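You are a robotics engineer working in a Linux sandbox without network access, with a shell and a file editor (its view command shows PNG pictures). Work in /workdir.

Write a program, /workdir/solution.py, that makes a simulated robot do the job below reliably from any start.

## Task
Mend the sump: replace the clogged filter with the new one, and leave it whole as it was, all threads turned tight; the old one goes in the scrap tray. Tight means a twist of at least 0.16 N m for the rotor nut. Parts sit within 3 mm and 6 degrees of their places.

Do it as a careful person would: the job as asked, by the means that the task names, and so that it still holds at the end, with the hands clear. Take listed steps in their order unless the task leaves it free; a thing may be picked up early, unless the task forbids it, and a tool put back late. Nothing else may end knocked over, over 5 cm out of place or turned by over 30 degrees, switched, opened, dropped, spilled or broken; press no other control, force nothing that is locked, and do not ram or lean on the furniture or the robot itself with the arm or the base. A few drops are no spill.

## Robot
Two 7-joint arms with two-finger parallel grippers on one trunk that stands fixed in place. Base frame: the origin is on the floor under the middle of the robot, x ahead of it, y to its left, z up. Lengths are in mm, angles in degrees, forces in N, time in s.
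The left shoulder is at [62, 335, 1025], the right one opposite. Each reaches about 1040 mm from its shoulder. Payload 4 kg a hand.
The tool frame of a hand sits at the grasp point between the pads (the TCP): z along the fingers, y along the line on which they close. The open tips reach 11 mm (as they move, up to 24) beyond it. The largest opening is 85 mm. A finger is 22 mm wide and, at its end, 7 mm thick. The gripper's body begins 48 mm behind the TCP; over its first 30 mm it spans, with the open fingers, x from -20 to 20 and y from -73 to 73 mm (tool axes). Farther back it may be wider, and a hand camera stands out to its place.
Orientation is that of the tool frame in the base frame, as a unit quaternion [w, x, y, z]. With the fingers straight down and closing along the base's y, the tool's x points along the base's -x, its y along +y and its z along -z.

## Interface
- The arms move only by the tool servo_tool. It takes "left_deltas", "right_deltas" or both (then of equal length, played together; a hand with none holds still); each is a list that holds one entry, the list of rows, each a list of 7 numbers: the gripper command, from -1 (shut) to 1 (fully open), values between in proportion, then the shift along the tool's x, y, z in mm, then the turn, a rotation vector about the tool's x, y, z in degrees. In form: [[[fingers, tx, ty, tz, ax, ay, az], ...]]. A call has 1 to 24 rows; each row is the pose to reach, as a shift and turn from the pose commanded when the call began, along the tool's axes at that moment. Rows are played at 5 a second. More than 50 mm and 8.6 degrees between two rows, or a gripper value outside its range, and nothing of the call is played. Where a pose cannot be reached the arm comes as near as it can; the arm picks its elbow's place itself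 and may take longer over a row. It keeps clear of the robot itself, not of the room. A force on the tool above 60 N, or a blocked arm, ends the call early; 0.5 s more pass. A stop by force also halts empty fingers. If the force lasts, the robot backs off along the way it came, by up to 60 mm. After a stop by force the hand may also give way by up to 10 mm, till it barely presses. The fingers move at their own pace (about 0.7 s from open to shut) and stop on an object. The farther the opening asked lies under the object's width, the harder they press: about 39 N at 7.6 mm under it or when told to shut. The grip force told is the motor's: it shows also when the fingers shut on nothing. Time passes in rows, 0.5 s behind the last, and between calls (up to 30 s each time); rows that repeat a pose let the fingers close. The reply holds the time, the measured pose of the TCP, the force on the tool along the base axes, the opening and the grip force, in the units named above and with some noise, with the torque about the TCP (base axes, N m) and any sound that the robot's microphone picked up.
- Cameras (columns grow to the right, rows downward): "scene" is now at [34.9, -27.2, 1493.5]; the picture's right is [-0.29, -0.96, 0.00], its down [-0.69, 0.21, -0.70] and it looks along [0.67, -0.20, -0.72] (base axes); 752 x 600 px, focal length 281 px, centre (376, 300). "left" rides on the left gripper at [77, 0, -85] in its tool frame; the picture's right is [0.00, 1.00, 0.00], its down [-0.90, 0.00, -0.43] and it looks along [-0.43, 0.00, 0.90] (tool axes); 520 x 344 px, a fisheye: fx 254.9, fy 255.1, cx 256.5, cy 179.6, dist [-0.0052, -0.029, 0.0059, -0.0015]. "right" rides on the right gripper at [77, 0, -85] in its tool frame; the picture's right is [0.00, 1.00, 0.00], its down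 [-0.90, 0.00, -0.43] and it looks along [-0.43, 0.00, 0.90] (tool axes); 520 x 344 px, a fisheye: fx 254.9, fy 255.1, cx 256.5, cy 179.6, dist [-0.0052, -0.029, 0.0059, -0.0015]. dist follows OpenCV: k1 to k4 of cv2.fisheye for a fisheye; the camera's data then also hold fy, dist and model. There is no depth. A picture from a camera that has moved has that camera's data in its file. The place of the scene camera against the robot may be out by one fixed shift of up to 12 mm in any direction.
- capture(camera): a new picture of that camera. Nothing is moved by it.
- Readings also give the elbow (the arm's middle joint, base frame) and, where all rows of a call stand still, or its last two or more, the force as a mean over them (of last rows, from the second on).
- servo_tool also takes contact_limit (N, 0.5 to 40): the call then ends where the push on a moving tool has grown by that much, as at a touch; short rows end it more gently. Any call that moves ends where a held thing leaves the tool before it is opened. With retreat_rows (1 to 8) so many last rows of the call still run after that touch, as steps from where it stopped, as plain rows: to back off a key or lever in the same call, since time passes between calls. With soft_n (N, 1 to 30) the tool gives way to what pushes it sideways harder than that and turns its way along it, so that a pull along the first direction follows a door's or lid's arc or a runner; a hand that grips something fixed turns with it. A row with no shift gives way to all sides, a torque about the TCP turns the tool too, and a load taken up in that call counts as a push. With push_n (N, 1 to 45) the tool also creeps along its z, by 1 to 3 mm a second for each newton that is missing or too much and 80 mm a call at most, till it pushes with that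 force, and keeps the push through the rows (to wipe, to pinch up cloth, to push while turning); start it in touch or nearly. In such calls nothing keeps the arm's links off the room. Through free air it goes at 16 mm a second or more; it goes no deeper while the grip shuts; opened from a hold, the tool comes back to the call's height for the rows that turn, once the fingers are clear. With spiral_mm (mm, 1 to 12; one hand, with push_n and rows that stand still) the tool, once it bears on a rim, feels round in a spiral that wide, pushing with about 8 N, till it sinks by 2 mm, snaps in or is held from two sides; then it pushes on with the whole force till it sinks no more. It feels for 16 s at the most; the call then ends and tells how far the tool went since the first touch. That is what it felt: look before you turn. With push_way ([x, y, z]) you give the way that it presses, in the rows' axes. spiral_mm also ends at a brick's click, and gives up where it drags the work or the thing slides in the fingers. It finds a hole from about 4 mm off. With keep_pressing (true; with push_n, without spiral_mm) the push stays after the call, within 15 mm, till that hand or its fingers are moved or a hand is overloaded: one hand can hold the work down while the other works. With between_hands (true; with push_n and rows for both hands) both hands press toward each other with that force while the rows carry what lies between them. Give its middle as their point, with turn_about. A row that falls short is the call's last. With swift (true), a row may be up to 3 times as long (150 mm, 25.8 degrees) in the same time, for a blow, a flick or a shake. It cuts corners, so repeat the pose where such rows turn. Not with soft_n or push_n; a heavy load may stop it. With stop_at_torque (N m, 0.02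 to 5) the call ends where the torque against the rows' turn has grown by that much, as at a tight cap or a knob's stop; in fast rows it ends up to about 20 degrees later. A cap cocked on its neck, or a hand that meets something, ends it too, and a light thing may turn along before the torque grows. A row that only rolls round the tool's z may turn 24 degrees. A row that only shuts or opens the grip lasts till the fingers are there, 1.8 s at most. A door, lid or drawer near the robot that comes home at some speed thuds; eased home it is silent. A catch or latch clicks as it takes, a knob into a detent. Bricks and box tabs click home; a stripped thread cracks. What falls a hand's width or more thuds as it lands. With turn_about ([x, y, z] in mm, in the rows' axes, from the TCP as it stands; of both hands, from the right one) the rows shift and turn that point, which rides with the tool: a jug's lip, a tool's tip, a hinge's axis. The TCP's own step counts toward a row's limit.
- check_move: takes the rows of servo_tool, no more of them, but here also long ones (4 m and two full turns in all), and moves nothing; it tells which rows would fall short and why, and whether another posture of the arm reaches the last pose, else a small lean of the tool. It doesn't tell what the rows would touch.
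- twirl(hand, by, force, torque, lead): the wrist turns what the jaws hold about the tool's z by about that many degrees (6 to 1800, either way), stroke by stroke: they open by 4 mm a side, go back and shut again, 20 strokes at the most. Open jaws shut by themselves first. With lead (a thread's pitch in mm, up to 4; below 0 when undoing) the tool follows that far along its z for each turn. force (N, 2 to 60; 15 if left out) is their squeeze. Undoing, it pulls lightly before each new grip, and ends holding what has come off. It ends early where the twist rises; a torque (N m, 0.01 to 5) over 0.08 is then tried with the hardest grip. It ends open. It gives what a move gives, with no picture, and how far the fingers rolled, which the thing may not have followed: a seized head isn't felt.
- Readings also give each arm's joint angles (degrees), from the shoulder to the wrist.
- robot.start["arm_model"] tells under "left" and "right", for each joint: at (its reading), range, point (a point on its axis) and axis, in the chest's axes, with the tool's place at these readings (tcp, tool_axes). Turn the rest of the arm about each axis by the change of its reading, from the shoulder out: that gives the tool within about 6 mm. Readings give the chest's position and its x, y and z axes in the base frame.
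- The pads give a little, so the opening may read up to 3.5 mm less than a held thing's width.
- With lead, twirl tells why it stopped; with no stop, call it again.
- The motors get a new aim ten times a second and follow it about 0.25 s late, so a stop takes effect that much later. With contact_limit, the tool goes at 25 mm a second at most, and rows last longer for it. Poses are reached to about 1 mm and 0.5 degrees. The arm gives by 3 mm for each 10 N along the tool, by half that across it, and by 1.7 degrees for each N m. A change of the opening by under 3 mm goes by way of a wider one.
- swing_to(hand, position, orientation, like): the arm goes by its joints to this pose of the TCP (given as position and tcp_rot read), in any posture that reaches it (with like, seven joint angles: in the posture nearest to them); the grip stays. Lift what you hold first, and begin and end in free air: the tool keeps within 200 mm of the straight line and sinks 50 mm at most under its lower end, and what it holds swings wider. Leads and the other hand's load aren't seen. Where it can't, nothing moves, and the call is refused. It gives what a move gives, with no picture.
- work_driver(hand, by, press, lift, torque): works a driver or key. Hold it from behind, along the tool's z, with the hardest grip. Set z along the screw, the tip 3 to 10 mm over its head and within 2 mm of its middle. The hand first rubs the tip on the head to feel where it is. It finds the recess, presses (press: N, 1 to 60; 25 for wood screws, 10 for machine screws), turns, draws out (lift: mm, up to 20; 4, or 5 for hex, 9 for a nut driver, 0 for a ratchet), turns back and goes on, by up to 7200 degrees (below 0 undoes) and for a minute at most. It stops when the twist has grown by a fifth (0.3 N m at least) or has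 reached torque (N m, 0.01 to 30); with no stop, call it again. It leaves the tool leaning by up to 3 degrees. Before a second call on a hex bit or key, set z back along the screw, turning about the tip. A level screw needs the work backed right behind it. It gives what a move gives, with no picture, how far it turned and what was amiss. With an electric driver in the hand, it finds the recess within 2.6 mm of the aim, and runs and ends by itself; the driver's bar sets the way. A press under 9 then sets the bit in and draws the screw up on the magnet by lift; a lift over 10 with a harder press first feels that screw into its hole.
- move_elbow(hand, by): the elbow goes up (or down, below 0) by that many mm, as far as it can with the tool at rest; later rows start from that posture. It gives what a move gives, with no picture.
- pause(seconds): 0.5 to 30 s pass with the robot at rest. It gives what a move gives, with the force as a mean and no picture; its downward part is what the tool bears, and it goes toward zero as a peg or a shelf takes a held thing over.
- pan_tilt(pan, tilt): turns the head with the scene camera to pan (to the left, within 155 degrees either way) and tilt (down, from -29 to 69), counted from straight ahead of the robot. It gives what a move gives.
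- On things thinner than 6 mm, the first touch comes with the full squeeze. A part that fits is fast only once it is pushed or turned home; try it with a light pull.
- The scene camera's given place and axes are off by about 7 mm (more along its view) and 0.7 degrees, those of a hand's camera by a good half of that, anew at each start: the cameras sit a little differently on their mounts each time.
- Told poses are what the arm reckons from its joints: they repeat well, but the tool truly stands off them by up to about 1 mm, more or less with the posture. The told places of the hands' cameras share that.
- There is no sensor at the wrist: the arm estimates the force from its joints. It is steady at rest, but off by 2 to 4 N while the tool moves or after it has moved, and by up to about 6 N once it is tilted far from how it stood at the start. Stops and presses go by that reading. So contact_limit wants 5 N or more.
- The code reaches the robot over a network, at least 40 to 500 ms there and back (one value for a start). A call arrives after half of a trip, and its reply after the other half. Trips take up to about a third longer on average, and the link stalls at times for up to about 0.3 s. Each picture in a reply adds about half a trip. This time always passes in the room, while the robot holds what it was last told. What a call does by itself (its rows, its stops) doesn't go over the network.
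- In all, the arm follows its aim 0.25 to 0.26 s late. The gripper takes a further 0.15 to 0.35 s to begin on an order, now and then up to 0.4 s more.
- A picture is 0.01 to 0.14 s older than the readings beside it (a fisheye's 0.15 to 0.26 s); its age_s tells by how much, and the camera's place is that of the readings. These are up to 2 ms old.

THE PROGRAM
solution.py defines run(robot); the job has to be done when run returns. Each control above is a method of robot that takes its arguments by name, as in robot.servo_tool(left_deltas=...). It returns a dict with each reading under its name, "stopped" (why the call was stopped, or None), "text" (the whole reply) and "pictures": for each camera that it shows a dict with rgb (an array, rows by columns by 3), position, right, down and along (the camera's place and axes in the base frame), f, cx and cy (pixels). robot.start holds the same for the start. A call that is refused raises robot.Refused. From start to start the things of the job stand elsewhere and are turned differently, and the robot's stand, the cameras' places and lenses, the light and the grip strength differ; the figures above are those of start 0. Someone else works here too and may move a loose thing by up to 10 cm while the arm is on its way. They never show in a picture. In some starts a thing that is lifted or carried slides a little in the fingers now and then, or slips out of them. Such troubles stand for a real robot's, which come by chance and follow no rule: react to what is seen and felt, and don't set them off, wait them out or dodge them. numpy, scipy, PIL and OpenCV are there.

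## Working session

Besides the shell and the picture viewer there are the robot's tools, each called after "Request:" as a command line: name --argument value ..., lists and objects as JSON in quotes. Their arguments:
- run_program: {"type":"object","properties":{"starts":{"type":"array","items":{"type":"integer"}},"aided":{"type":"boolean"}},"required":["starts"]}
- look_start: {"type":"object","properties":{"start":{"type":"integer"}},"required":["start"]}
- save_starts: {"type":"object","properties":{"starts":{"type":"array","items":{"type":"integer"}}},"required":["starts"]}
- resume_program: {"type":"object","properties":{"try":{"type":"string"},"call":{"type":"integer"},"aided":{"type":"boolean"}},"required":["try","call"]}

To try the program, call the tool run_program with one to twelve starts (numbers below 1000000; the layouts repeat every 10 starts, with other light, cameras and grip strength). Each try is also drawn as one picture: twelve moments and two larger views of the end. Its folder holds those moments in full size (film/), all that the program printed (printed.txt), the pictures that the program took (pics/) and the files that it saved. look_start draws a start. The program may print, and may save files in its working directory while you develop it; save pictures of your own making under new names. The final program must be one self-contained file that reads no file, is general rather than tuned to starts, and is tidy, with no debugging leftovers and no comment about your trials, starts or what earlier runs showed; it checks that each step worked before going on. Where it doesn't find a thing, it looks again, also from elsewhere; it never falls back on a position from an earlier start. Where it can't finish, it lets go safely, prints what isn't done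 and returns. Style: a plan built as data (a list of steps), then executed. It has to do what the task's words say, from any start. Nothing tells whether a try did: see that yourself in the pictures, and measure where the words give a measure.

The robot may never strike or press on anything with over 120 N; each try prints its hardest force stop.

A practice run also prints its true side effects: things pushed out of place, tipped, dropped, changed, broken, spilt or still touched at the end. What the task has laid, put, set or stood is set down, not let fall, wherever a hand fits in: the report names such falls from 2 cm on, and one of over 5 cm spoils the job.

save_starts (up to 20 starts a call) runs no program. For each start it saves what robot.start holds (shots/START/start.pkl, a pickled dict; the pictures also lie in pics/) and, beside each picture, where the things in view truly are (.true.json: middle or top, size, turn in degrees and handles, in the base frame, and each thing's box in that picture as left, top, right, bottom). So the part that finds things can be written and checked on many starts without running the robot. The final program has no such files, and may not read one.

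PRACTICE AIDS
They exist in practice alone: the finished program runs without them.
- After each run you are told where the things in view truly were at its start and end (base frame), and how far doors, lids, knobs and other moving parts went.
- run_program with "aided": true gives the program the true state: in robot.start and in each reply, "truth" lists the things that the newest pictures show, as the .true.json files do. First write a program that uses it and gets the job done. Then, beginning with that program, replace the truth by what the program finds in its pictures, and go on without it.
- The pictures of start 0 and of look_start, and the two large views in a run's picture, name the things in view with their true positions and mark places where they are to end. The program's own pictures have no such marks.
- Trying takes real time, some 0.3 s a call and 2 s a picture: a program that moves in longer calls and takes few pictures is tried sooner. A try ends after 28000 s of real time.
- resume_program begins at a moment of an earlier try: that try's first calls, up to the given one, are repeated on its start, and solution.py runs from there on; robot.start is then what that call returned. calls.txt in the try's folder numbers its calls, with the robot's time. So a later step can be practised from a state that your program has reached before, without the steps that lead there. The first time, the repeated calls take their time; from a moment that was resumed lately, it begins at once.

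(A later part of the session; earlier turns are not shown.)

View /workdir/v/a.png

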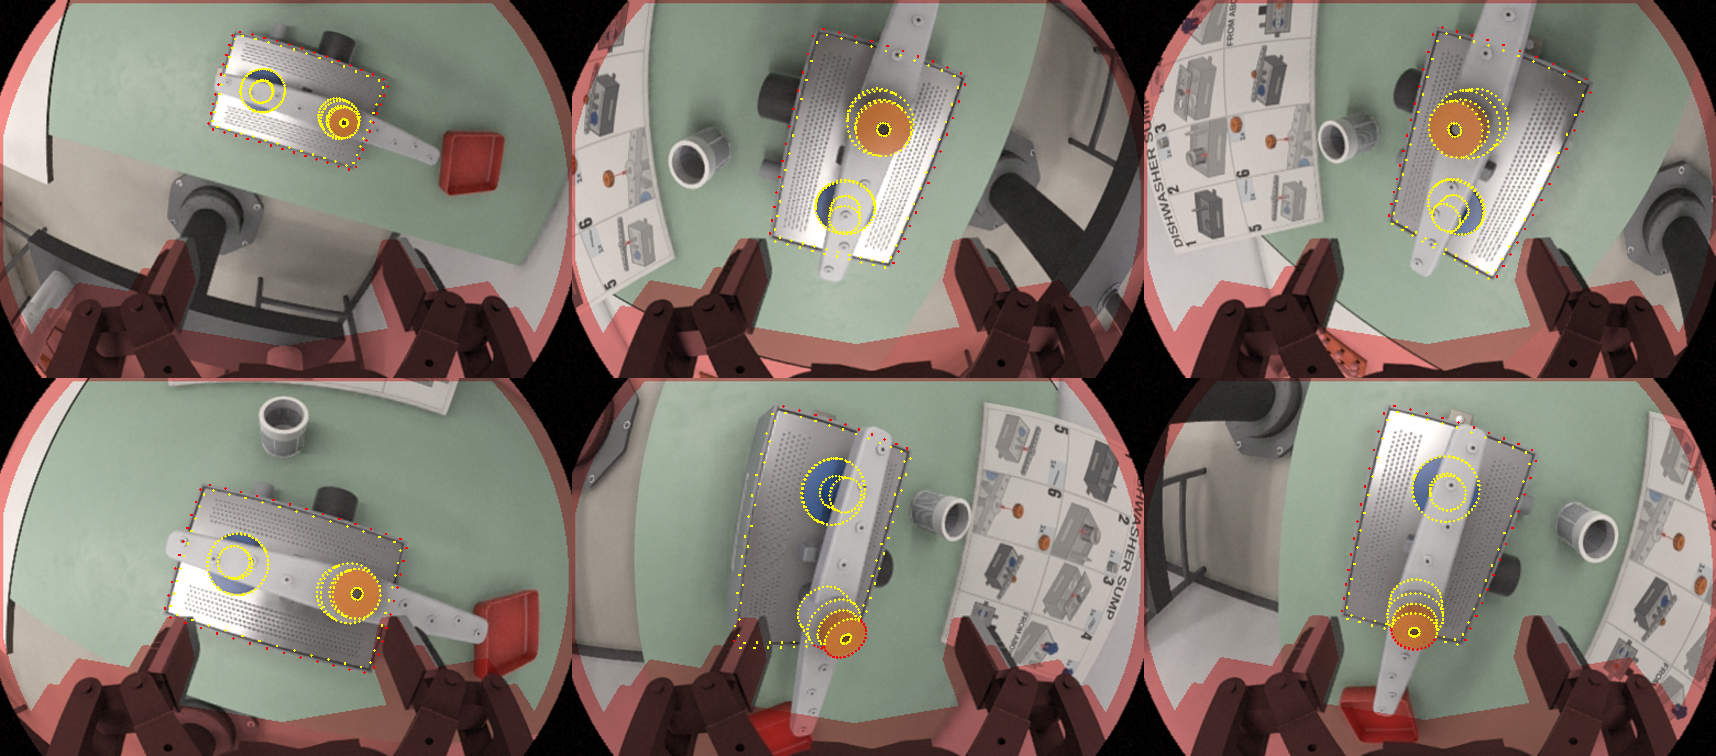

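```bash
cd /workdir && ls -la . src && cat src/1_geometry.py src/2_models.py
```

```text
.:
total 116
drwxr-xr-x  8 agent agent  4096 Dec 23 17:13 .
drwxr-xr-x 22 root  root   4096 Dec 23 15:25 ..
-rw-r--r--  1 agent agent   176 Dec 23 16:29 cal0.npy
-rw-r--r--  1 agent agent   864 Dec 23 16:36 dev.py
-rw-r--r--  1 agent agent   587 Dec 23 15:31 dump.py
-rw-r--r--  1 agent agent  1329 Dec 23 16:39 e1.py
-rw-r--r--  1 agent agent  2290 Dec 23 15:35 geo.py
-rw-r--r--  1 agent agent  3363 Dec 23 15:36 lib0.py
-rw-r--r--  1 agent agent  1651 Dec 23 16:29 m1.py
-rw-r--r--  1 agent agent  1310 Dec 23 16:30 m2.py
-rw-r--r--  1 agent agent  2623 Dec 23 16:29 meas.py
-rw-r--r--  1 agent agent   868 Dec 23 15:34 mont.py
drwxr-xr-x  2 agent agent  4096 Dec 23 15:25 pics
drwxr-xr-x 21 agent agent  4096 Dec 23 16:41 runs
drwxr-xr-x 22 agent agent  4096 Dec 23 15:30 shots
-rw-r--r--  1 agent agent 35303 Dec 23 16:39 solution.py
drwxr-xr-x  2 agent agent  4096 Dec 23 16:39 src
drwxr-xr-x  3 agent agent  4096 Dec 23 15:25 start0
-rw-r--r--  1 agent agent  1309 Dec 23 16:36 t1.py
-rw-r--r--  1 agent agent  1335 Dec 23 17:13 t2.py
drwxr-xr-x  2 agent agent  4096 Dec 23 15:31 v

src:
total 52
drwxr-xr-x 2 agent agent  4096 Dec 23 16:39 .
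drwxr-xr-x 8 agent agent  4096 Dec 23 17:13 ..
-rw-r--r-- 1 agent agent  7501 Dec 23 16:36 1_geometry.py
-rw-r--r-- 1 agent agent  4812 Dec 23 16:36 2_models.py
-rw-r--r-- 1 agent agent 16660 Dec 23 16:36 3_vision.py
-rw-r--r-- 1 agent agent  5001 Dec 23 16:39 4_arm.py
"""Replace the clogged filter of a dishwasher sump.

The sump is taken apart from the top (nut, rotor, basket, strainer), the filters are
exchanged, and it is built up again.  Parts are found by fitting models of their outlines
to the hand camera's pictures.  Lengths are in mm, angles in degrees, forces in N.
"""
import itertools
import math

import cv2
import numpy as np
from scipy.spatial.transform import Rotation

# ---------------------------------------------------------------- geometry

UP = np.array([0.0, 0.0, 1.0])
FINGERS_DOWN = np.diag([-1.0, 1.0, -1.0])


def rot(x=0.0, y=0.0, z=0.0):
    return Rotation.from_rotvec([x, y, z], degrees=True).as_matrix()


def rotvec(matrix):
    return Rotation.from_matrix(matrix).as_rotvec(degrees=True)


def unit(v):
    return v / (np.linalg.norm(v, axis=-1, keepdims=True) + 1e-12)


def wrap(angle):
    return (angle + 180.0) % 360.0 - 180.0


def bearing(v):
    return math.degrees(math.atan2(v[1], v[0]))


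def angle_between(a, b):
    return math.degrees(math.acos(np.clip(unit(a) @ unit(b), -1.0, 1.0)))


def swing(a, b):
    """Rotation vector of the shortest turn that takes direction a to direction b."""
    return unit(np.cross(a, b)) * angle_between(a, b)


def ramp(value, zero, one):
    return np.clip((value - zero) / (one - zero), 0.0, 1.0)


class Pose:
    def __init__(self, p=(0.0, 0.0, 0.0), R=np.eye(3)):
        self.p, self.R = np.array(p, float), np.array(R, float)

    def __matmul__(self, other):
        return Pose(self(other.p), self.R @ other.R)

    def __call__(self, points):
        return np.asarray(points, float) @ self.R.T + self.p

    def inv(self):
        return Pose(-self.R.T @ self.p, self.R.T)

    def shifted(self, v):
        return Pose(self.p + v, self.R)

    def raised(self, dz):
        return self.shifted(UP * dz)

    def spun(self, angle):
        """The same pose, turned about its own z axis."""
        return Pose(self.p, self.R @ rot(z=angle))

    @property
    def axis(self):
        return self.R[:, 2]

    @property
    def tilt(self):
        return angle_between(self.axis, UP)

    @property
    def yaw(self):
        return bearing(self.R[:, 0])


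def circle(radius, z, x=0.0):
    """Points and tangents along a level circle."""
    a = np.linspace(0, 2 * np.pi, int(12 + 1.3 * radius), endpoint=False)
    return (np.c_[x + radius * np.cos(a), radius * np.sin(a), np.full(len(a), z)],
            np.c_[-np.sin(a), np.cos(a), np.zeros(len(a))])


def segment(a, b):
    """Points and tangents along a straight line."""
    a, b = np.array(a, float), np.array(b, float)
    n = max(1, round(0.9 * math.sqrt(np.linalg.norm(b - a))))
    return a + np.outer((np.arange(n) + 0.5) / n, b - a), np.tile(unit(b - a), (n, 1))


def polygon(corners, z):
    return [segment([*a, z], [*b, z]) for a, b in zip(corners, np.roll(corners, -1, 0))]


def rectangle(x0, x1, y0, y1):
    return np.array([[x0, y0], [x1, y0], [x1, y1], [x0, y1]], float)


class Prism:
    """Convex solid: a counter-clockwise outline between two heights."""

    def __init__(self, corners, z0, z1):
        self.corners, self.z0, self.z1 = np.array(corners, float), z0, z1
        along = unit(np.roll(self.corners, -1, 0) - self.corners)
        self.normals = np.r_[np.c_[along[:, 1], -along[:, 0], 0 * along[:, 0]], [UP, -UP]]
        self.offsets = np.r_[(self.normals[:-2, :2] * self.corners).sum(1), z1, -z0]

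    def gap(self, points):
        return (points @ self.normals.T - self.offsets).max(-1)

    def crosses(self, start, ends):
        """Which straight lines from start to the ends pass through the solid."""
        room = self.offsets - 0.2 - self.normals @ start
        rate = (ends - start) @ self.normals.T
        t = room / np.where(np.abs(rate) < 1e-9, 1e-9, rate)
        enter = np.where(rate <= -1e-9, t, 0.0).max(1)
        return enter < np.where(rate > -1e-9, t, 1.0).min(1)

    def edges(self, eye):
        if self.z1 - self.z0 < 2.5:
            return polygon(self.corners, self.z1 if eye[2] > self.z1 else self.z0)
        return (polygon(self.corners, self.z0) + polygon(self.corners, self.z1)
                + [segment([*c, self.z0], [*c, self.z1]) for c in self.corners])

    def hull(self):
        return np.concatenate([e[0] for z in (self.z0, self.z1) for e in polygon(self.corners, z)]
                              + [np.c_[self.corners, np.full(len(self.corners), z)]
                                 for z in (self.z0, self.z1)])


class Cylinder(Prism):
    def __init__(self, radius, z0, z1, x=0.0):
        a = np.linspace(0, 2 * np.pi, 20, endpoint=False)
        super().__init__(np.c_[x + radius * np.cos(a), radius * np.sin(a)], z0, z1)
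        self.radius, self.x = radius, x

    def edges(self, eye):
        lines = [circle(self.radius, z, self.x) for z in (self.z0, self.z1)]
        dx, dy = eye[0] - self.x, eye[1]
        if math.hypot(dx, dy) > 1.2 * self.radius:
            half = math.acos(self.radius / math.hypot(dx, dy))
            for a in (math.atan2(dy, dx) - half, math.atan2(dy, dx) + half):
                xy = [self.x + self.radius * math.cos(a), self.radius * math.sin(a)]
                lines.append(segment([*xy, self.z0], [*xy, self.z1]))
        return lines

    def hull(self):
        return np.concatenate([circle(self.radius, z, self.x)[0] for z in (self.z0, self.z1)])


def box(x0, x1, y0, y1, z0, z1):
    return Prism(rectangle(x0, x1, y0, y1), z0, z1)


class Shape:
    """A thing's solids, and the edges that a camera sees of it."""

    def __init__(self, solids, colour=None, marks=(), drawn=None, core=(), is_round=False):
        self.solids, self.colour, self.marks, self.is_round = solids, colour, list(marks), is_round
        self.drawn = solids if drawn is None else drawn
        self.hull = np.concatenate([s.hull() for s in solids])
        self.middle = (self.hull.min(0) + self.hull.max(0)) / 2
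        self.radius = np.linalg.norm(self.hull - self.middle, axis=1).max()
        self.core = np.array(core if len(core) else [self.middle], float)
        self.sketches = {}

    def gap(self, points):
        return np.min([s.gap(points) for s in self.solids], axis=0)

    def hides(self, eye, points):
        return np.any([s.crosses(eye, points) for s in self.solids], axis=0)

    def outline(self, eye):
        """Edge points in view of the eye, their tangents, and which lie on the silhouette.

        On the silhouette the tangents run counter-clockwise round the thing as the eye sees it.
        """
        lines = self.marks + [e for s in self.drawn for e in s.edges(eye)]
        points, tangents = (np.concatenate(part) for part in zip(*lines))
        seen = ~self.hides(eye, points)
        points, tangents = points[seen], tangents[seen]
        side = 1.5 * unit(np.cross(points - eye, tangents))
        right, left = (~self.hides(eye, eye + 4 * (points + s - eye)) for s in (side, -side))
        return points, np.where(left[:, None], -tangents, tangents), right ^ left

    def sketch(self, direction):
        """A sparse outline, kept for each coarse direction of view."""
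        if direction not in self.sketches:
            points, tangents, outer = self.outline(
                self.middle + unit(np.array(direction, float)) * (150 + self.radius))
            pick = np.unique(np.linspace(0, len(points) - 1, 56).astype(int))
            self.sketches[direction] = points[pick], tangents[pick], outer[pick]
        return self.sketches[direction]


# ---------------------------------------------------------------- the things of the job

class Part:
    """A loose part.  Its frame is at the middle of its foot, with z up as it is built in."""

    def __init__(self, name, shape, seat, grips, gates, rests):
        self.name, self.shape = name, shape
        self.seat = Pose(seat)      # its place in the frame of the sump
        self.grips = grips          # (from below?, width, how far the tips go along its z)
        self.gates = gates          # heights over its place at which it enters something
        self.rests = rests          # tilts at which it can lie on something level


POST_X, WELL_X, PLATE_Z = 45.0, -45.0, 70.5
ROTOR_ARM = np.array([[15, -16], [136, -10], [136, 10], [15, 16]], float)


def filter_shape(colour):
    return Shape([Cylinder(25.3, 0, 44), Cylinder(26, 44, 62)], colour, [circle(20.7, 62)],
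                 core=[(0, 0, 12), (0, 0, 31), (0, 0, 50)], is_round=True)


FILTER_GRIPS = [(False, 52, 47), (True, 51, 22)]
NUT = Part("rotor nut",
           Shape([Cylinder(9, 0, 5), Cylinder(15.8, 5, 17)], "orange",
                 [circle(3.8, 17), circle(3.8, 0)], core=[(8, 0, 11), (-8, 0, 11)], is_round=True),
           (POST_X, 0, 125), [(False, 32, 2.5), (True, 32, 15)], [14], [0, 90, 180])
ROTOR = Part("spray rotor",
             Shape([Cylinder(21, 0, 22), Prism(ROTOR_ARM, 2, 16), Prism(-ROTOR_ARM, 2, 16)], "grey",
                   [circle(6.3, 22)], core=[(x, 0, 12) for x in (-120, -70, -15, 15, 70, 120)]),
             (POST_X, 0, 102), [(False, 42, 4)], [37, 23], [0])
BASKET = Part("blue basket",
              Shape([Cylinder(18.5, 0, 38.5), Cylinder(27, 38.5, 41.5), Cylinder(13, 41.5, 61)],
                    "blue", core=[(0, 0, 10), (0, 0, 35), (0, 0, 52)], is_round=True),
              (WELL_X, 0, 32), [(False, 26, 44), (True, 37, 20)], [38.5], [0, 77, 180])
STRAINER = Part("flat strainer",
                Shape([box(-96, 96, -60, 60, 0, 1.5), box(-5, 5, -20, 20, 1.5, 21)], "grey",
                      [circle(20, 1.5, WELL_X), circle(11, 1.5, POST_X)],
                      core=[(x, y, 1) for x in (-80, 0, 80) for y in (-45, 45)]),
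                (0, 0, 69), [(False, 40, 4)], [70, 33, 4], [0])
OLD_FILTER = Part("clogged filter", filter_shape("brown"), (WELL_X, 0, 6), FILTER_GRIPS, [44], [0, 90, 180])
NEW_FILTER = Part("new filter", filter_shape("grey"), (WELL_X, 0, 6), FILTER_GRIPS, [44], [0, 90, 180])
TRAY = Part("scrap tray",
            Shape([box(-65, 65, -55, 55, 0, 4)]
                  + [box(x - 1.5, x + 1.5, -55, 55, 0, 35) for x in (-63.5, 63.5)]
                  + [box(-65, 65, y - 1.5, y + 1.5, 0, 35) for y in (-53.5, 53.5)], "red",
                  drawn=[box(-64, 64, -54, 54, 0, 35)],
                  core=[(x, y, 20) for x in (-45, 45) for y in (-35, 35)]),
            (0, 0, 0), [], [], [0])
LEAFLET = Part("leaflet",
               Shape([box(-210, 210, -148, 148, 0, 2)], "grey",
                     core=[(x, y, 1) for x in (-190, 0, 190) for y in (-138, 138)]),
               (0, 0, 0), [], [], [63])

HOUSING = Shape(
    [box(-100, 100, -64, 64, 0, 50), box(-60, 45, 64, 106, 0, 50), box(-122, 122, -10, 10, 0, 8),
     Cylinder(10, 50, 102, POST_X), Cylinder(6, 102, 125, POST_X), Cylinder(4, 125, 139, POST_X)]
    + [box(x - 5, x + 5, -64, 64, 50, 73) for x in (-95, 95)]
    + [box(-100, 100, y - 5, y + 5, 50, 73) for y in (-59, 59)])
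WHOLE_SUMP = Shape(
    [box(-100, 100, -64, 64, 0, PLATE_Z), Cylinder(21, 102, 124, POST_X),
     Cylinder(15.8, 130, 142, POST_X), Cylinder(27, PLATE_Z, 73.5, WELL_X),
     Cylinder(13, 73.5, 93, WELL_X)],
    marks=[circle(3.8, 142, POST_X)] + polygon(rectangle(-96, 96, -60, 60), PLATE_Z)
    + polygon(rectangle(-100, 100, -64, 64), 73))
WHOLE_SUMP.drawn = WHOLE_SUMP.solids[1:]


def tip_reach(width):
    """How far the finger tips stand beyond the TCP at this opening."""
    return math.sqrt(57.0 ** 2 - (width / 2 - 5) ** 2) - 32.5


def finger_boxes(width):
    """The fingers in the tool frame, as (x0, x1, y0, y1, z0, z1)."""
    tip, y = tip_reach(width), width / 2
    spans = [(11, y, y + 7, tip - 20, tip), (11, y, y + 11, tip - 38, tip - 20),
             (16, y, y + 31, tip - 56, tip - 38), (20, 0, max(66, y + 31), -80, min(-40, tip - 56))]
    return [(-x, x, *sorted((s * y0, s * y1)), z0, z1) for x, y0, y1, z0, z1 in spans for s in (1, -1)]


def hand_points(width):
    """Points on the fingers, the hand camera and the wrist, in the tool frame."""
    boxes = finger_boxes(width) + [(40, 98, -22, 22, -130, -72), (-38, 38, -38, 38, -150, -80),
                                   (-46, 46, -46, 46, -300, -150)]
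    return np.array([p for b in boxes for p in itertools.product(
        np.linspace(*b[0:2], 3), np.linspace(*b[2:4], 2 if b[3] - b[2] < 12 else 4), b[4:6])])
```

```bash
cd /workdir && cat src/3_vision.py src/4_arm.py
```

```text
# ---------------------------------------------------------------- vision

TABLE_CHROMA = np.array([-0.19, -0.135])       # log(R/G), log(B/G) of the bench top
FREE = (30.0, 30.0, 30.0, 30.0, 30.0, 30.0)    # leeway of a fit: shifts along and turns about x, y, z
LEVEL = (30.0, 30.0, 0.3, 0.0, 0.0, 30.0)


def chroma(rgb):
    logs = np.log(cv2.GaussianBlur(rgb.astype(np.float32), (0, 0), 1.0) + 6)
    return logs[..., [0, 2]] - logs[..., [1]]


def colour_cast(rgb):
    """The camera's colour cast, judged by the green bench top."""
    ab = chroma(rgb)
    green = (ab.sum(-1) < -0.2) & (ab.max(-1) < 0.03) & (rgb[..., 1] > 45)
    return np.median(ab[green], axis=0) - TABLE_CHROMA if green.sum() > 500 else np.zeros(2)


class View:
    """A picture with its camera, and the maps that outlines are scored on."""

    def __init__(self, picture, cast):
        self.rgb = np.asarray(picture["rgb"])
        axes = np.array([picture["right"], picture["down"], picture["along"]], float).T
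        self.told = self.camera = Pose(picture["position"], Rotation.from_matrix(axes).as_matrix())
        self.focal = np.array([picture["f"], picture.get("fy", picture["f"])])
        self.centre = np.array([picture["cx"], picture["cy"]])
        self.dist = picture.get("dist") if picture.get("model") == "fisheye" else None
        self.chroma = chroma(self.rgb) - np.float32(cast)
        logs = np.log(cv2.GaussianBlur(self.rgb.astype(np.float32), (0, 0), 0.7) + 18)
        mean = logs.mean(-1, keepdims=True)
        self.tone = mean * np.float32(0.58) + (logs - mean) * np.float32(1.5)
        self.usable = np.zeros(self.rgb.shape[:2], np.uint8)
        self.usable[3:-3, 3:-3] = 1
        if self.dist is not None:
            rows, columns = np.indices(self.usable.shape)
            self.usable[np.hypot(columns - self.centre[0], rows - self.centre[1]) > 1.02 * self.focal[0]] = 0
        self.hand, self.maps = None, {}

    def mask_fingers(self, hand, width):
        for b in finger_boxes(width):
            corners = hand(list(itertools.product(b[0:2], b[2:4], b[4:6])))
            corners = (corners[:, None] + corners[None]).reshape(-1, 3) / 2
            hull = cv2.convexHull(self.project(corners).round().astype(np.int32))
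            cv2.fillConvexPoly(self.usable, hull, 0)
            cv2.polylines(self.usable, [hull], True, 0, 3)

    def project(self, points):
        q = (points - self.camera.p) @ self.camera.R
        if self.dist is None:
            return q[..., :2] / np.maximum(q[..., 2:], 1.0) * self.focal + self.centre
        r = np.hypot(q[..., 0], q[..., 1]) + 1e-9
        t = np.minimum(np.arctan2(r, q[..., 2]), 1.6)
        return q[..., :2] * (t * self.distortion(t) / r)[..., None] * self.focal + self.centre

    def distortion(self, t):
        t2, k = t * t, self.dist
        return 1 + t2 * (k[0] + t2 * (k[1] + t2 * (k[2] + t2 * k[3])))

    def ray(self, pixel):
        m = (np.asarray(pixel, float) - self.centre) / self.focal
        if self.dist is not None:
            t = d = np.linalg.norm(m) + 1e-9
            for _ in range(10):
                t = d / self.distortion(t)
            m = m * math.tan(t) / d
        return unit(self.camera.R @ np.r_[m, 1.0])

    def on_level(self, pixel, z):
        ray = self.ray(pixel)
        return self.camera.p + ray * (z - self.camera.p[2]) / min(ray[2], -1e-3)

    def at(self, image, pixels):
        rows, columns = self.usable.shape
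        return image[np.clip(pixels[..., 1] + 0.5, 0, rows - 1).astype(np.int32),
                     np.clip(pixels[..., 0] + 0.5, 0, columns - 1).astype(np.int32)]

    def likeness(self, colour):
        """How much each pixel is of that colour, from 0 to 1."""
        if colour not in self.maps:
            a, b = self.chroma[..., 0], self.chroma[..., 1]
            lit = ramp(self.rgb[..., 1], 20, 35)
            self.maps[colour] = np.float32({
                "green": lambda: ramp(a + b, -0.14, -0.22) * ramp(np.maximum(a, b), 0.02, -0.04) * lit,
                "grey": lambda: ramp(np.hypot(a + 0.01, b - 0.05), 0.19, 0.12),
                "orange": lambda: ramp(a, 0.22, 0.36) * ramp(b + 0.3 * a, -0.02, -0.12),
                "red": lambda: ramp(a, 0.3, 0.5) * ramp(b + 0.3 * a, -0.05, 0.05),
                "blue": lambda: ramp(b - a, 0.24, 0.38) * ramp(b, 0.1, 0.2),
                "brown": lambda: ramp(a - b, 0.1, 0.22) * ramp(a, -0.02, 0.04) * ramp(a, 0.45, 0.3),
            }[colour]())
        return self.maps[colour]

    def blobs(self, colour, least=8):
        """Middles and areas of the patches of a colour, the largest first."""
        mask = np.uint8(self.likeness(colour) > 0.5) & self.usable
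        _, _, stats, middles = cv2.connectedComponentsWithStats(mask)
        found = [(m, s[cv2.CC_STAT_AREA]) for m, s in zip(middles[1:], stats[1:])]
        return sorted((f for f in found if f[1] >= least), key=lambda f: -f[1])

    def field(self, colour, blur):
        """Per pixel: the edges' direction (as a doubled angle), the colour's slope, and use."""
        if (colour, blur) not in self.maps:
            gx, gy = (cv2.Sobel(self.tone, cv2.CV_32F, dx, 1 - dx, scale=0.125) for dx in (1, 0))
            xx, yy, xy = (gx * gx).sum(-1), (gy * gy).sum(-1), (gx * gy).sum(-1)
            gain = np.tanh(np.sqrt(xx + yy) / 0.035) / (xx + yy + 1e-4) * self.usable
            edges = cv2.GaussianBlur(np.dstack([(xx - yy) * gain, 2 * xy * gain]), (0, 0), blur)
            edges *= math.hypot(1, blur / 1.5)
            edges /= np.maximum(1, np.linalg.norm(edges, axis=-1, keepdims=True))
            like = cv2.GaussianBlur(self.likeness(colour), (0, 0), blur)
            slope = [cv2.Sobel(like, cv2.CV_32F, dx, 1 - dx, scale=0.31 * math.hypot(blur, 1))
                     for dx in (1, 0)]
            self.maps[colour, blur] = np.dstack([edges, *slope, np.float32(self.usable)])
        return self.maps[colour, blur]

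    def normals(self, points, tangents):
        """Pixels of edge points and their normals; those of a silhouette point outward."""
        pixels = self.project(points)
        t = unit(self.project(points + 0.5 * tangents) - pixels)
        return pixels, np.stack([-t[..., 1], t[..., 0]], -1)

    def nearest_edges(self, pixels, normals, reach):
        """Distance along each normal to the likeliest edge in the picture, and its weight."""
        steps = np.arange(-reach - 1, reach + 1.01, 0.5)
        grid = np.float32(pixels[:, None] + normals[:, None] * steps[:, None])
        tone = cv2.remap(self.tone, grid[..., 0], grid[..., 1], cv2.INTER_CUBIC)
        slope = np.linalg.norm(tone[:, 2:] - tone[:, :-2], axis=-1)
        before, here, after, steps = slope[:, :-2], slope[:, 1:-1], slope[:, 2:], steps[2:-2]
        merit = ((here >= before) & (here > after)) * np.minimum(here, 0.12) * np.exp(-(steps / reach) ** 2)
        best = np.arange(len(pixels)), merit.argmax(1)
        bend = np.minimum(before[best] - 2 * here[best] + after[best], -1e-6)
        offset = steps[best[1]] + np.clip(0.25 * (before[best] - after[best]) / bend, -0.25, 0.25)
        return offset, (merit[best] > 0) * ramp(here[best], 0.015, 0.07)


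def score_poses(shape, R, p, views, blur):
    """How well the shape's outline and colour match the views at each of many poses."""
    total, weight = np.zeros(len(p)), np.zeros(len(p))
    for view in views:
        field, frames = view.field(shape.colour, blur), R
        eye = unit(np.einsum("nij,ni->nj", R, view.camera.p - p) - shape.middle)
        if shape.is_round:
            frames = R @ Rotation.from_rotvec(np.outer(np.arctan2(eye[:, 1], eye[:, 0]), UP)).as_matrix()
            eye = np.c_[np.hypot(eye[:, 0], eye[:, 1]), 0 * eye[:, 0], eye[:, 2]]
        keys, group = np.unique(np.round(eye * (9 if shape.is_round else 3)), axis=0, return_inverse=True)
        for k, key in enumerate(keys):
            members = np.flatnonzero(group.ravel() == k)
            points, tangents, outer = shape.sketch(tuple(key))
            for some in np.array_split(members, 1 + len(members) // 4000):
                turn = frames[some].transpose(0, 2, 1)
                pixels, normal = view.normals(points @ turn + p[some, None], tangents @ turn)
                c2, s2, gx, gy, use = np.moveaxis(view.at(field, pixels), -1, 0)
                nx, ny = normal[..., 0], normal[..., 1]
                edge = (c2 * (nx * nx - ny * ny) + 2 * s2 * nx * ny) * use
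                contrast = -(gx * nx + gy * ny) * use * outer
                total[some] += 0.6 * edge.mean(1) + 0.4 * contrast.sum(1) / max(1, outer.sum())
                weight[some] += use.mean(1)
    return total / np.maximum(weight, 0.5 * weight + 0.3 * len(views))


def colour_share(shape, R, p, views):
    """At each pose, the share of the shape's core that shows its colour."""
    points = shape.core @ R.transpose(0, 2, 1) + p[:, None]
    total, weight = 0.0, 1e-6
    for view in views:
        pixels = view.project(points)
        use = view.at(view.usable, pixels)
        like = cv2.dilate(view.likeness(shape.colour), np.ones((5, 5)))
        total, weight = total + (view.at(like, pixels) * use).sum(1), weight + use.sum(1)
    return total / weight


def edge_equations(shape, pose, view, reach):
    """Edge points of the shape, their pixel offsets from the picture's edges, and weights.

    Also gives how each offset changes as its point moves.
    """
    points, tangents, _ = shape.outline(pose.inv()(view.camera.p))
    points = pose(points)
    pixels, normals = view.normals(points, tangents @ pose.R.T)
    keep = view.at(view.usable, pixels) > 0
    points, pixels, normals = points[keep], pixels[keep], normals[keep]
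    if not len(points):
        return points, np.zeros(0), np.zeros(0), points
    offset, weight = view.nearest_edges(pixels, normals, reach)
    rate = np.stack([((view.project(points + d) - pixels) * normals).sum(1) for d in 0.1 * np.eye(3)], 1)
    return points, offset, weight / (1 + (offset / (0.25 * reach)) ** 2), rate / 0.1


def motion_rates(points, rate, pivot, frame):
    """Change of the offsets with shifts along, and turns about, the frame's axes."""
    return np.c_[rate @ frame, np.radians(np.cross(points - pivot, rate) @ frame)]


def moved(pose, step, pivot, frame):
    turn = rot(*(frame @ step[3:]))
    return Pose(pivot + turn @ (pose.p - pivot) + frame @ step[:3], turn @ pose.R)


def refine(shape, pose, views, leeway, frame=np.eye(3), pivot=None, reaches=(4, 3, 2.5, 2, 2)):
    """Fit the pose to the pictures' edges, within a leeway about the pivot."""
    pivot = pose(shape.middle) if pivot is None else pivot
    leeway, total, start = np.array(leeway, float), np.zeros(6), pose
    for reach in reaches:
        lhs, rhs = np.eye(6), -total
        for view in views:
            points, offset, weight, rate = edge_equations(shape, pose, view, reach)
            J = motion_rates(points, rate, pivot, frame) * leeway
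            lhs, rhs = lhs + J.T @ (J * weight[:, None]), rhs + J.T @ (offset * weight)
        total = total + np.linalg.solve(lhs, rhs)
        pose = moved(start, total * leeway, pivot, frame)
    return pose


def support(shape, pose, views):
    """The share of the shape's edges that the pictures show just where they should be."""
    found, count = 0.0, 0
    for view in views:
        _, offset, weight, _ = edge_equations(shape, pose, view, 4)
        found, count = found + (np.minimum(1, 3 * weight) * ramp(abs(offset), 1.6, 0.8)).sum(), count + len(offset)
    return found / max(count, 30)


def search(shape, R, p, views, spread, frame=np.eye(3), pivot=None, seeds=30):
    """Climb from the likeliest of many poses to where the outline matches best.

    spread: size of the first trial steps, along and about the frame's axes.
    pivot: the point of the shape that it is turned about.
    """
    keep = colour_share(shape, R, p, views) > 0.55
    R, p = R[keep], p[keep]
    if not len(p):
        return []
    best = np.argsort(-score_poses(shape, R, p, views, 4.0))[:seeds]
    R, p, n, trials = R[best], p[best], len(best), 24
    pivot = shape.middle if pivot is None else pivot
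    random = np.random.default_rng(0)
    for blur, size in ((4.0, 1.0), (4.0, 0.8), (2.5, 0.6), (2.5, 0.4), (1.3, 0.3), (1.3, 0.2), (1.3, 0.12)):
        steps = random.normal(size=(n, trials, 6)) * np.array(spread) * size
        steps *= random.random((n, trials, 6)) < 0.6
        steps[:, 0] = 0
        steps = steps.reshape(-1, 6)
        R, p = np.repeat(R, trials, 0), np.repeat(p, trials, 0)
        pivots = p + R @ pivot + steps[:, :3] @ frame.T
        R = Rotation.from_rotvec(steps[:, 3:] @ frame.T, degrees=True).as_matrix() @ R
        p = pivots - R @ pivot
        scores = score_poses(shape, R, p, views, blur).reshape(n, trials)
        best = np.arange(n) * trials + scores.argmax(1)
        R, p, scores = R[best], p[best], scores.max(1)
    return [Pose(p[i], R[i]) for i in np.argsort(-scores)[:4]]


def merit(shape, pose, views):
    """How sure a fit is: about 0.3 for clutter, 0.7 or more for a thing in plain view."""
    R, p = pose.R[None], pose.p[None]
    return (0.6 * support(shape, pose, views) + 0.5 * score_poses(shape, R, p, views, 1.3)[0]
            - 0.3 * (1 - colour_share(shape, R, p, views)[0]))


def resting_poses(part, tilt, level, places):
    """Poses of a part that lies at this tilt on a level surface, its middle over the places."""
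    shape = part.shape
    lean = rot(x=tilt)
    lift = level - (shape.hull @ lean.T)[:, 2].min()
    step = min(20.0, 600.0 / shape.radius)
    if tilt in (0, 180):
        yaws = [0.0] if shape.is_round else np.arange(0, 360 if part is STRAINER else 180, step)
    else:
        yaws = np.arange(0, 360, step)
    R = np.repeat([rot(z=yaw) @ lean for yaw in yaws], len(places), 0)
    p = np.c_[np.tile(places, (len(yaws), 1)) - (R @ shape.middle)[:, :2], np.full(len(R), lift)]
    return R, p


def places_round(centre, radius, step):
    grid = np.mgrid[-radius:radius + 1:step, -radius:radius + 1:step].reshape(2, -1).T
    return grid[np.linalg.norm(grid, axis=1) <= radius] + np.asarray(centre)[:2]


def find_resting(part, views, level, places, tilts):
    """The best pose of a part at rest on a level surface, and its merit."""
    shape, found = part.shape, [(0.0, None)]
    on_top = np.c_[places, np.full(len(places), level + shape.middle[2])]
    near_colour = np.zeros(len(places), bool)
    for view in views:
        like = cv2.dilate(view.likeness(shape.colour) * view.usable, np.ones((15, 15)))
        near_colour |= view.at(like, view.project(on_top)) > 0.5
    if near_colour.any():
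        for tilt in tilts:
            R, p = resting_poses(part, tilt, level, places[near_colour])
            spread = (4, 4, 0, 0, 0, min(10.0, 300.0 / shape.radius))
            for pose in search(shape, R, p, views, spread):
                pose = refine(shape, pose, views, LEVEL)
                found.append((merit(shape, pose, views), pose))
    return max(found, key=lambda f: f[0])


def calibrate(views, sump, correction, reaches):
    """Fit the hand camera's mounting error and the sump's pose to several views at once."""
    leeway = np.array([5, 5, 5, 0.5, 0.5, 0.5, 20, 20, 20, 0, 0, 10.0])
    total = np.r_[correction.p, rotvec(correction.R), np.zeros(6)] / np.maximum(leeway, 1e-9)
    start = sump
    for reach in reaches:
        lhs, rhs = np.eye(12), -total
        for view in views:
            view.camera = view.told @ correction
            points, offset, weight, rate = edge_equations(WHOLE_SUMP, sump, view, reach)
            J = np.c_[-motion_rates(points, rate, view.camera.p, view.told.R),
                      motion_rates(points, rate, sump.p, np.eye(3))] * leeway
            lhs, rhs = lhs + J.T @ (J * weight[:, None]), rhs + J.T @ (offset * weight)
        total = total + np.linalg.solve(lhs, rhs)
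        step = total * leeway
        correction, sump = Pose(step[:3], rot(*step[3:6])), moved(start, step[6:], start.p, np.eye(3))
    for view in views:
        view.camera = view.told @ correction
    return sump, correction


def triangulate(views, pixels):
    """The point that the pixels show, and the shift of the hand camera that they imply."""
    rows, values = [np.c_[np.zeros((3, 3)), 0.05 * np.eye(3)]], [np.zeros(3)]
    for view, pixel in zip(views, pixels):
        ray = view.ray(pixel)
        across = np.eye(3) - np.outer(ray, ray)
        rows.append(np.c_[across, -across @ view.told.R])
        values.append(across @ view.told.p)
    solution = np.linalg.lstsq(np.vstack(rows), np.concatenate(values), rcond=None)[0]
    return solution[:3], solution[3:]


# ---------------------------------------------------------------- the arm

WRIST_BEHIND = 309.5
MAX_WRIST_REACH = 716.0


class Trouble(Exception):
    """A move did not go as planned; looking again and another try may mend it."""


def hand_rotation(yaw, lean=(0.0, 0.0, 0.0)):
    return rot(*lean) @ rot(z=yaw) @ FINGERS_DOWN


def lean_and_yaw(R):
    lean = swing(-UP, R[:, 2])
    return lean, bearing(-(rot(*lean).T @ R)[:, 0])


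class Arm:
    """One arm.  Every move is counted from the measured pose, so errors do not add up."""

    def __init__(self, robot, side):
        self.robot, self.side = robot, side
        self.sign = 1.0 if side == "left" else -1.0
        chest = Pose(robot.start["chest position"], np.array(robot.start["chest axes"]).T)
        self.shoulder = chest(robot.start["arm_model"][side]["point"][1])
        self.read(robot.start)
        self.opening = self.width

    def read(self, reply):
        w, x, y, z = reply[self.side + "_tcp_rot"]
        self.pose = Pose(reply[self.side + "_position"], Rotation.from_quat([x, y, z, w]).as_matrix())
        self.width = reply[self.side + "_width"]
        self.joints = reply[self.side + "_joint angles"]
        return reply["stopped"]

    def to_wrist(self, pose):
        return pose.p - WRIST_BEHIND * pose.axis - self.shoulder

    def heading(self, point):
        return bearing(np.asarray(point) - self.shoulder)

    def wind(self, pose):
        """About how far the last joint is wound from the middle of its range."""
        return wrap(lean_and_yaw(pose.R)[1] - bearing(self.to_wrist(pose)) - 180)

    def reaches(self, pose):
        return 300 < np.linalg.norm(self.to_wrist(pose)) < MAX_WRIST_REACH and abs(self.wind(pose)) < 135

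    def facing(self, point, back=0.0, wind=0.0, lean=0.0):
        """The pose with the tool's axis through the point, leaning outward as far as reach needs."""
        heading = self.heading(point)
        for outward in np.arange(lean, 56, 3.0):
            R = hand_rotation(heading + 180 + wind, rot(z=heading) @ [0, -outward, 0])
            pose = Pose(point - back * R[:, 2], R)
            if self.reaches(pose):
                break
        return pose

    def play(self, poses, **options):
        """Run through the poses; returns why the arm stopped early, or None."""
        fingers = float(np.clip(self.opening / 42.5 - 1, -1, 1))
        base = self.pose.inv()
        rows = [[fingers, *map(float, step.p), *map(float, rotvec(step.R))]
                for step in (base @ pose for pose in poses)]
        return self.read(self.robot.servo_tool(**{self.side + "_deltas": [rows]}, **options))

    def path(self, start, goal, step=40.0):
        """Poses from start to goal, turning the way round that the last joint allows."""
        (lean0, yaw0), (lean1, yaw1) = lean_and_yaw(start.R), lean_and_yaw(goal.R)
        wound = -self.sign * self.joints[6]
        wind0 = wound + wrap(self.wind(start) - wound) if start is self.pose else self.wind(start)
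        turn = self.wind(goal) - wind0 + wrap(bearing(self.to_wrist(goal)) - bearing(self.to_wrist(start)))
        if abs(wrap(yaw1 - yaw0)) < 30:
            turn = wrap(yaw1 - yaw0)
        n = math.ceil(max(np.linalg.norm(goal.p - start.p) / step,
                          (abs(turn) + np.linalg.norm(lean1 - lean0)) / 8.0, 1))
        return [Pose(start.p + (goal.p - start.p) * t,
                     hand_rotation(yaw0 + turn * t, lean0 + (lean1 - lean0) * t))
                for t in np.arange(1, n + 1) / n]

    def follow(self, poses, **options):
        for i in range(0, len(poses), 24):
            stopped = self.play(poses[i:i + 24], **options)
            if stopped:
                return stopped
        return None

    def move(self, goal, step=40.0, **options):
        return self.follow(self.path(self.pose, goal, step), **options)

    def error(self, goal):
        return np.linalg.norm(goal.p - self.pose.p), np.linalg.norm(rotvec(goal.R @ self.pose.R.T))

    def settle(self, goal, tolerance=0.3):
        """Take out what is left between the measured pose and the goal."""
        for _ in range(3):
            shift, turn = self.error(goal)
            if (shift < tolerance and turn < tolerance) or self.follow(self.path(self.pose, goal) + [goal]):
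                break

    def swing(self, goal):
        """Go to the pose by the joints, into the plain elbow-up posture."""
        x, y, z, w = map(float, Rotation.from_matrix(goal.R).as_quat())
        like = [-self.sign * bearing(self.to_wrist(goal)), 30, 0, 80, 0, 70, -self.sign * self.wind(goal)]
        try:
            return self.read(self.robot.swing_to(hand=self.side, position=[float(v) for v in goal.p],
                                                 orientation=[w, x, y, z], like=[float(v) for v in like]))
        except self.robot.Refused:
            return self.move(goal)

    def set_opening(self, opening):
        self.opening = opening
        return self.play([self.pose])
```

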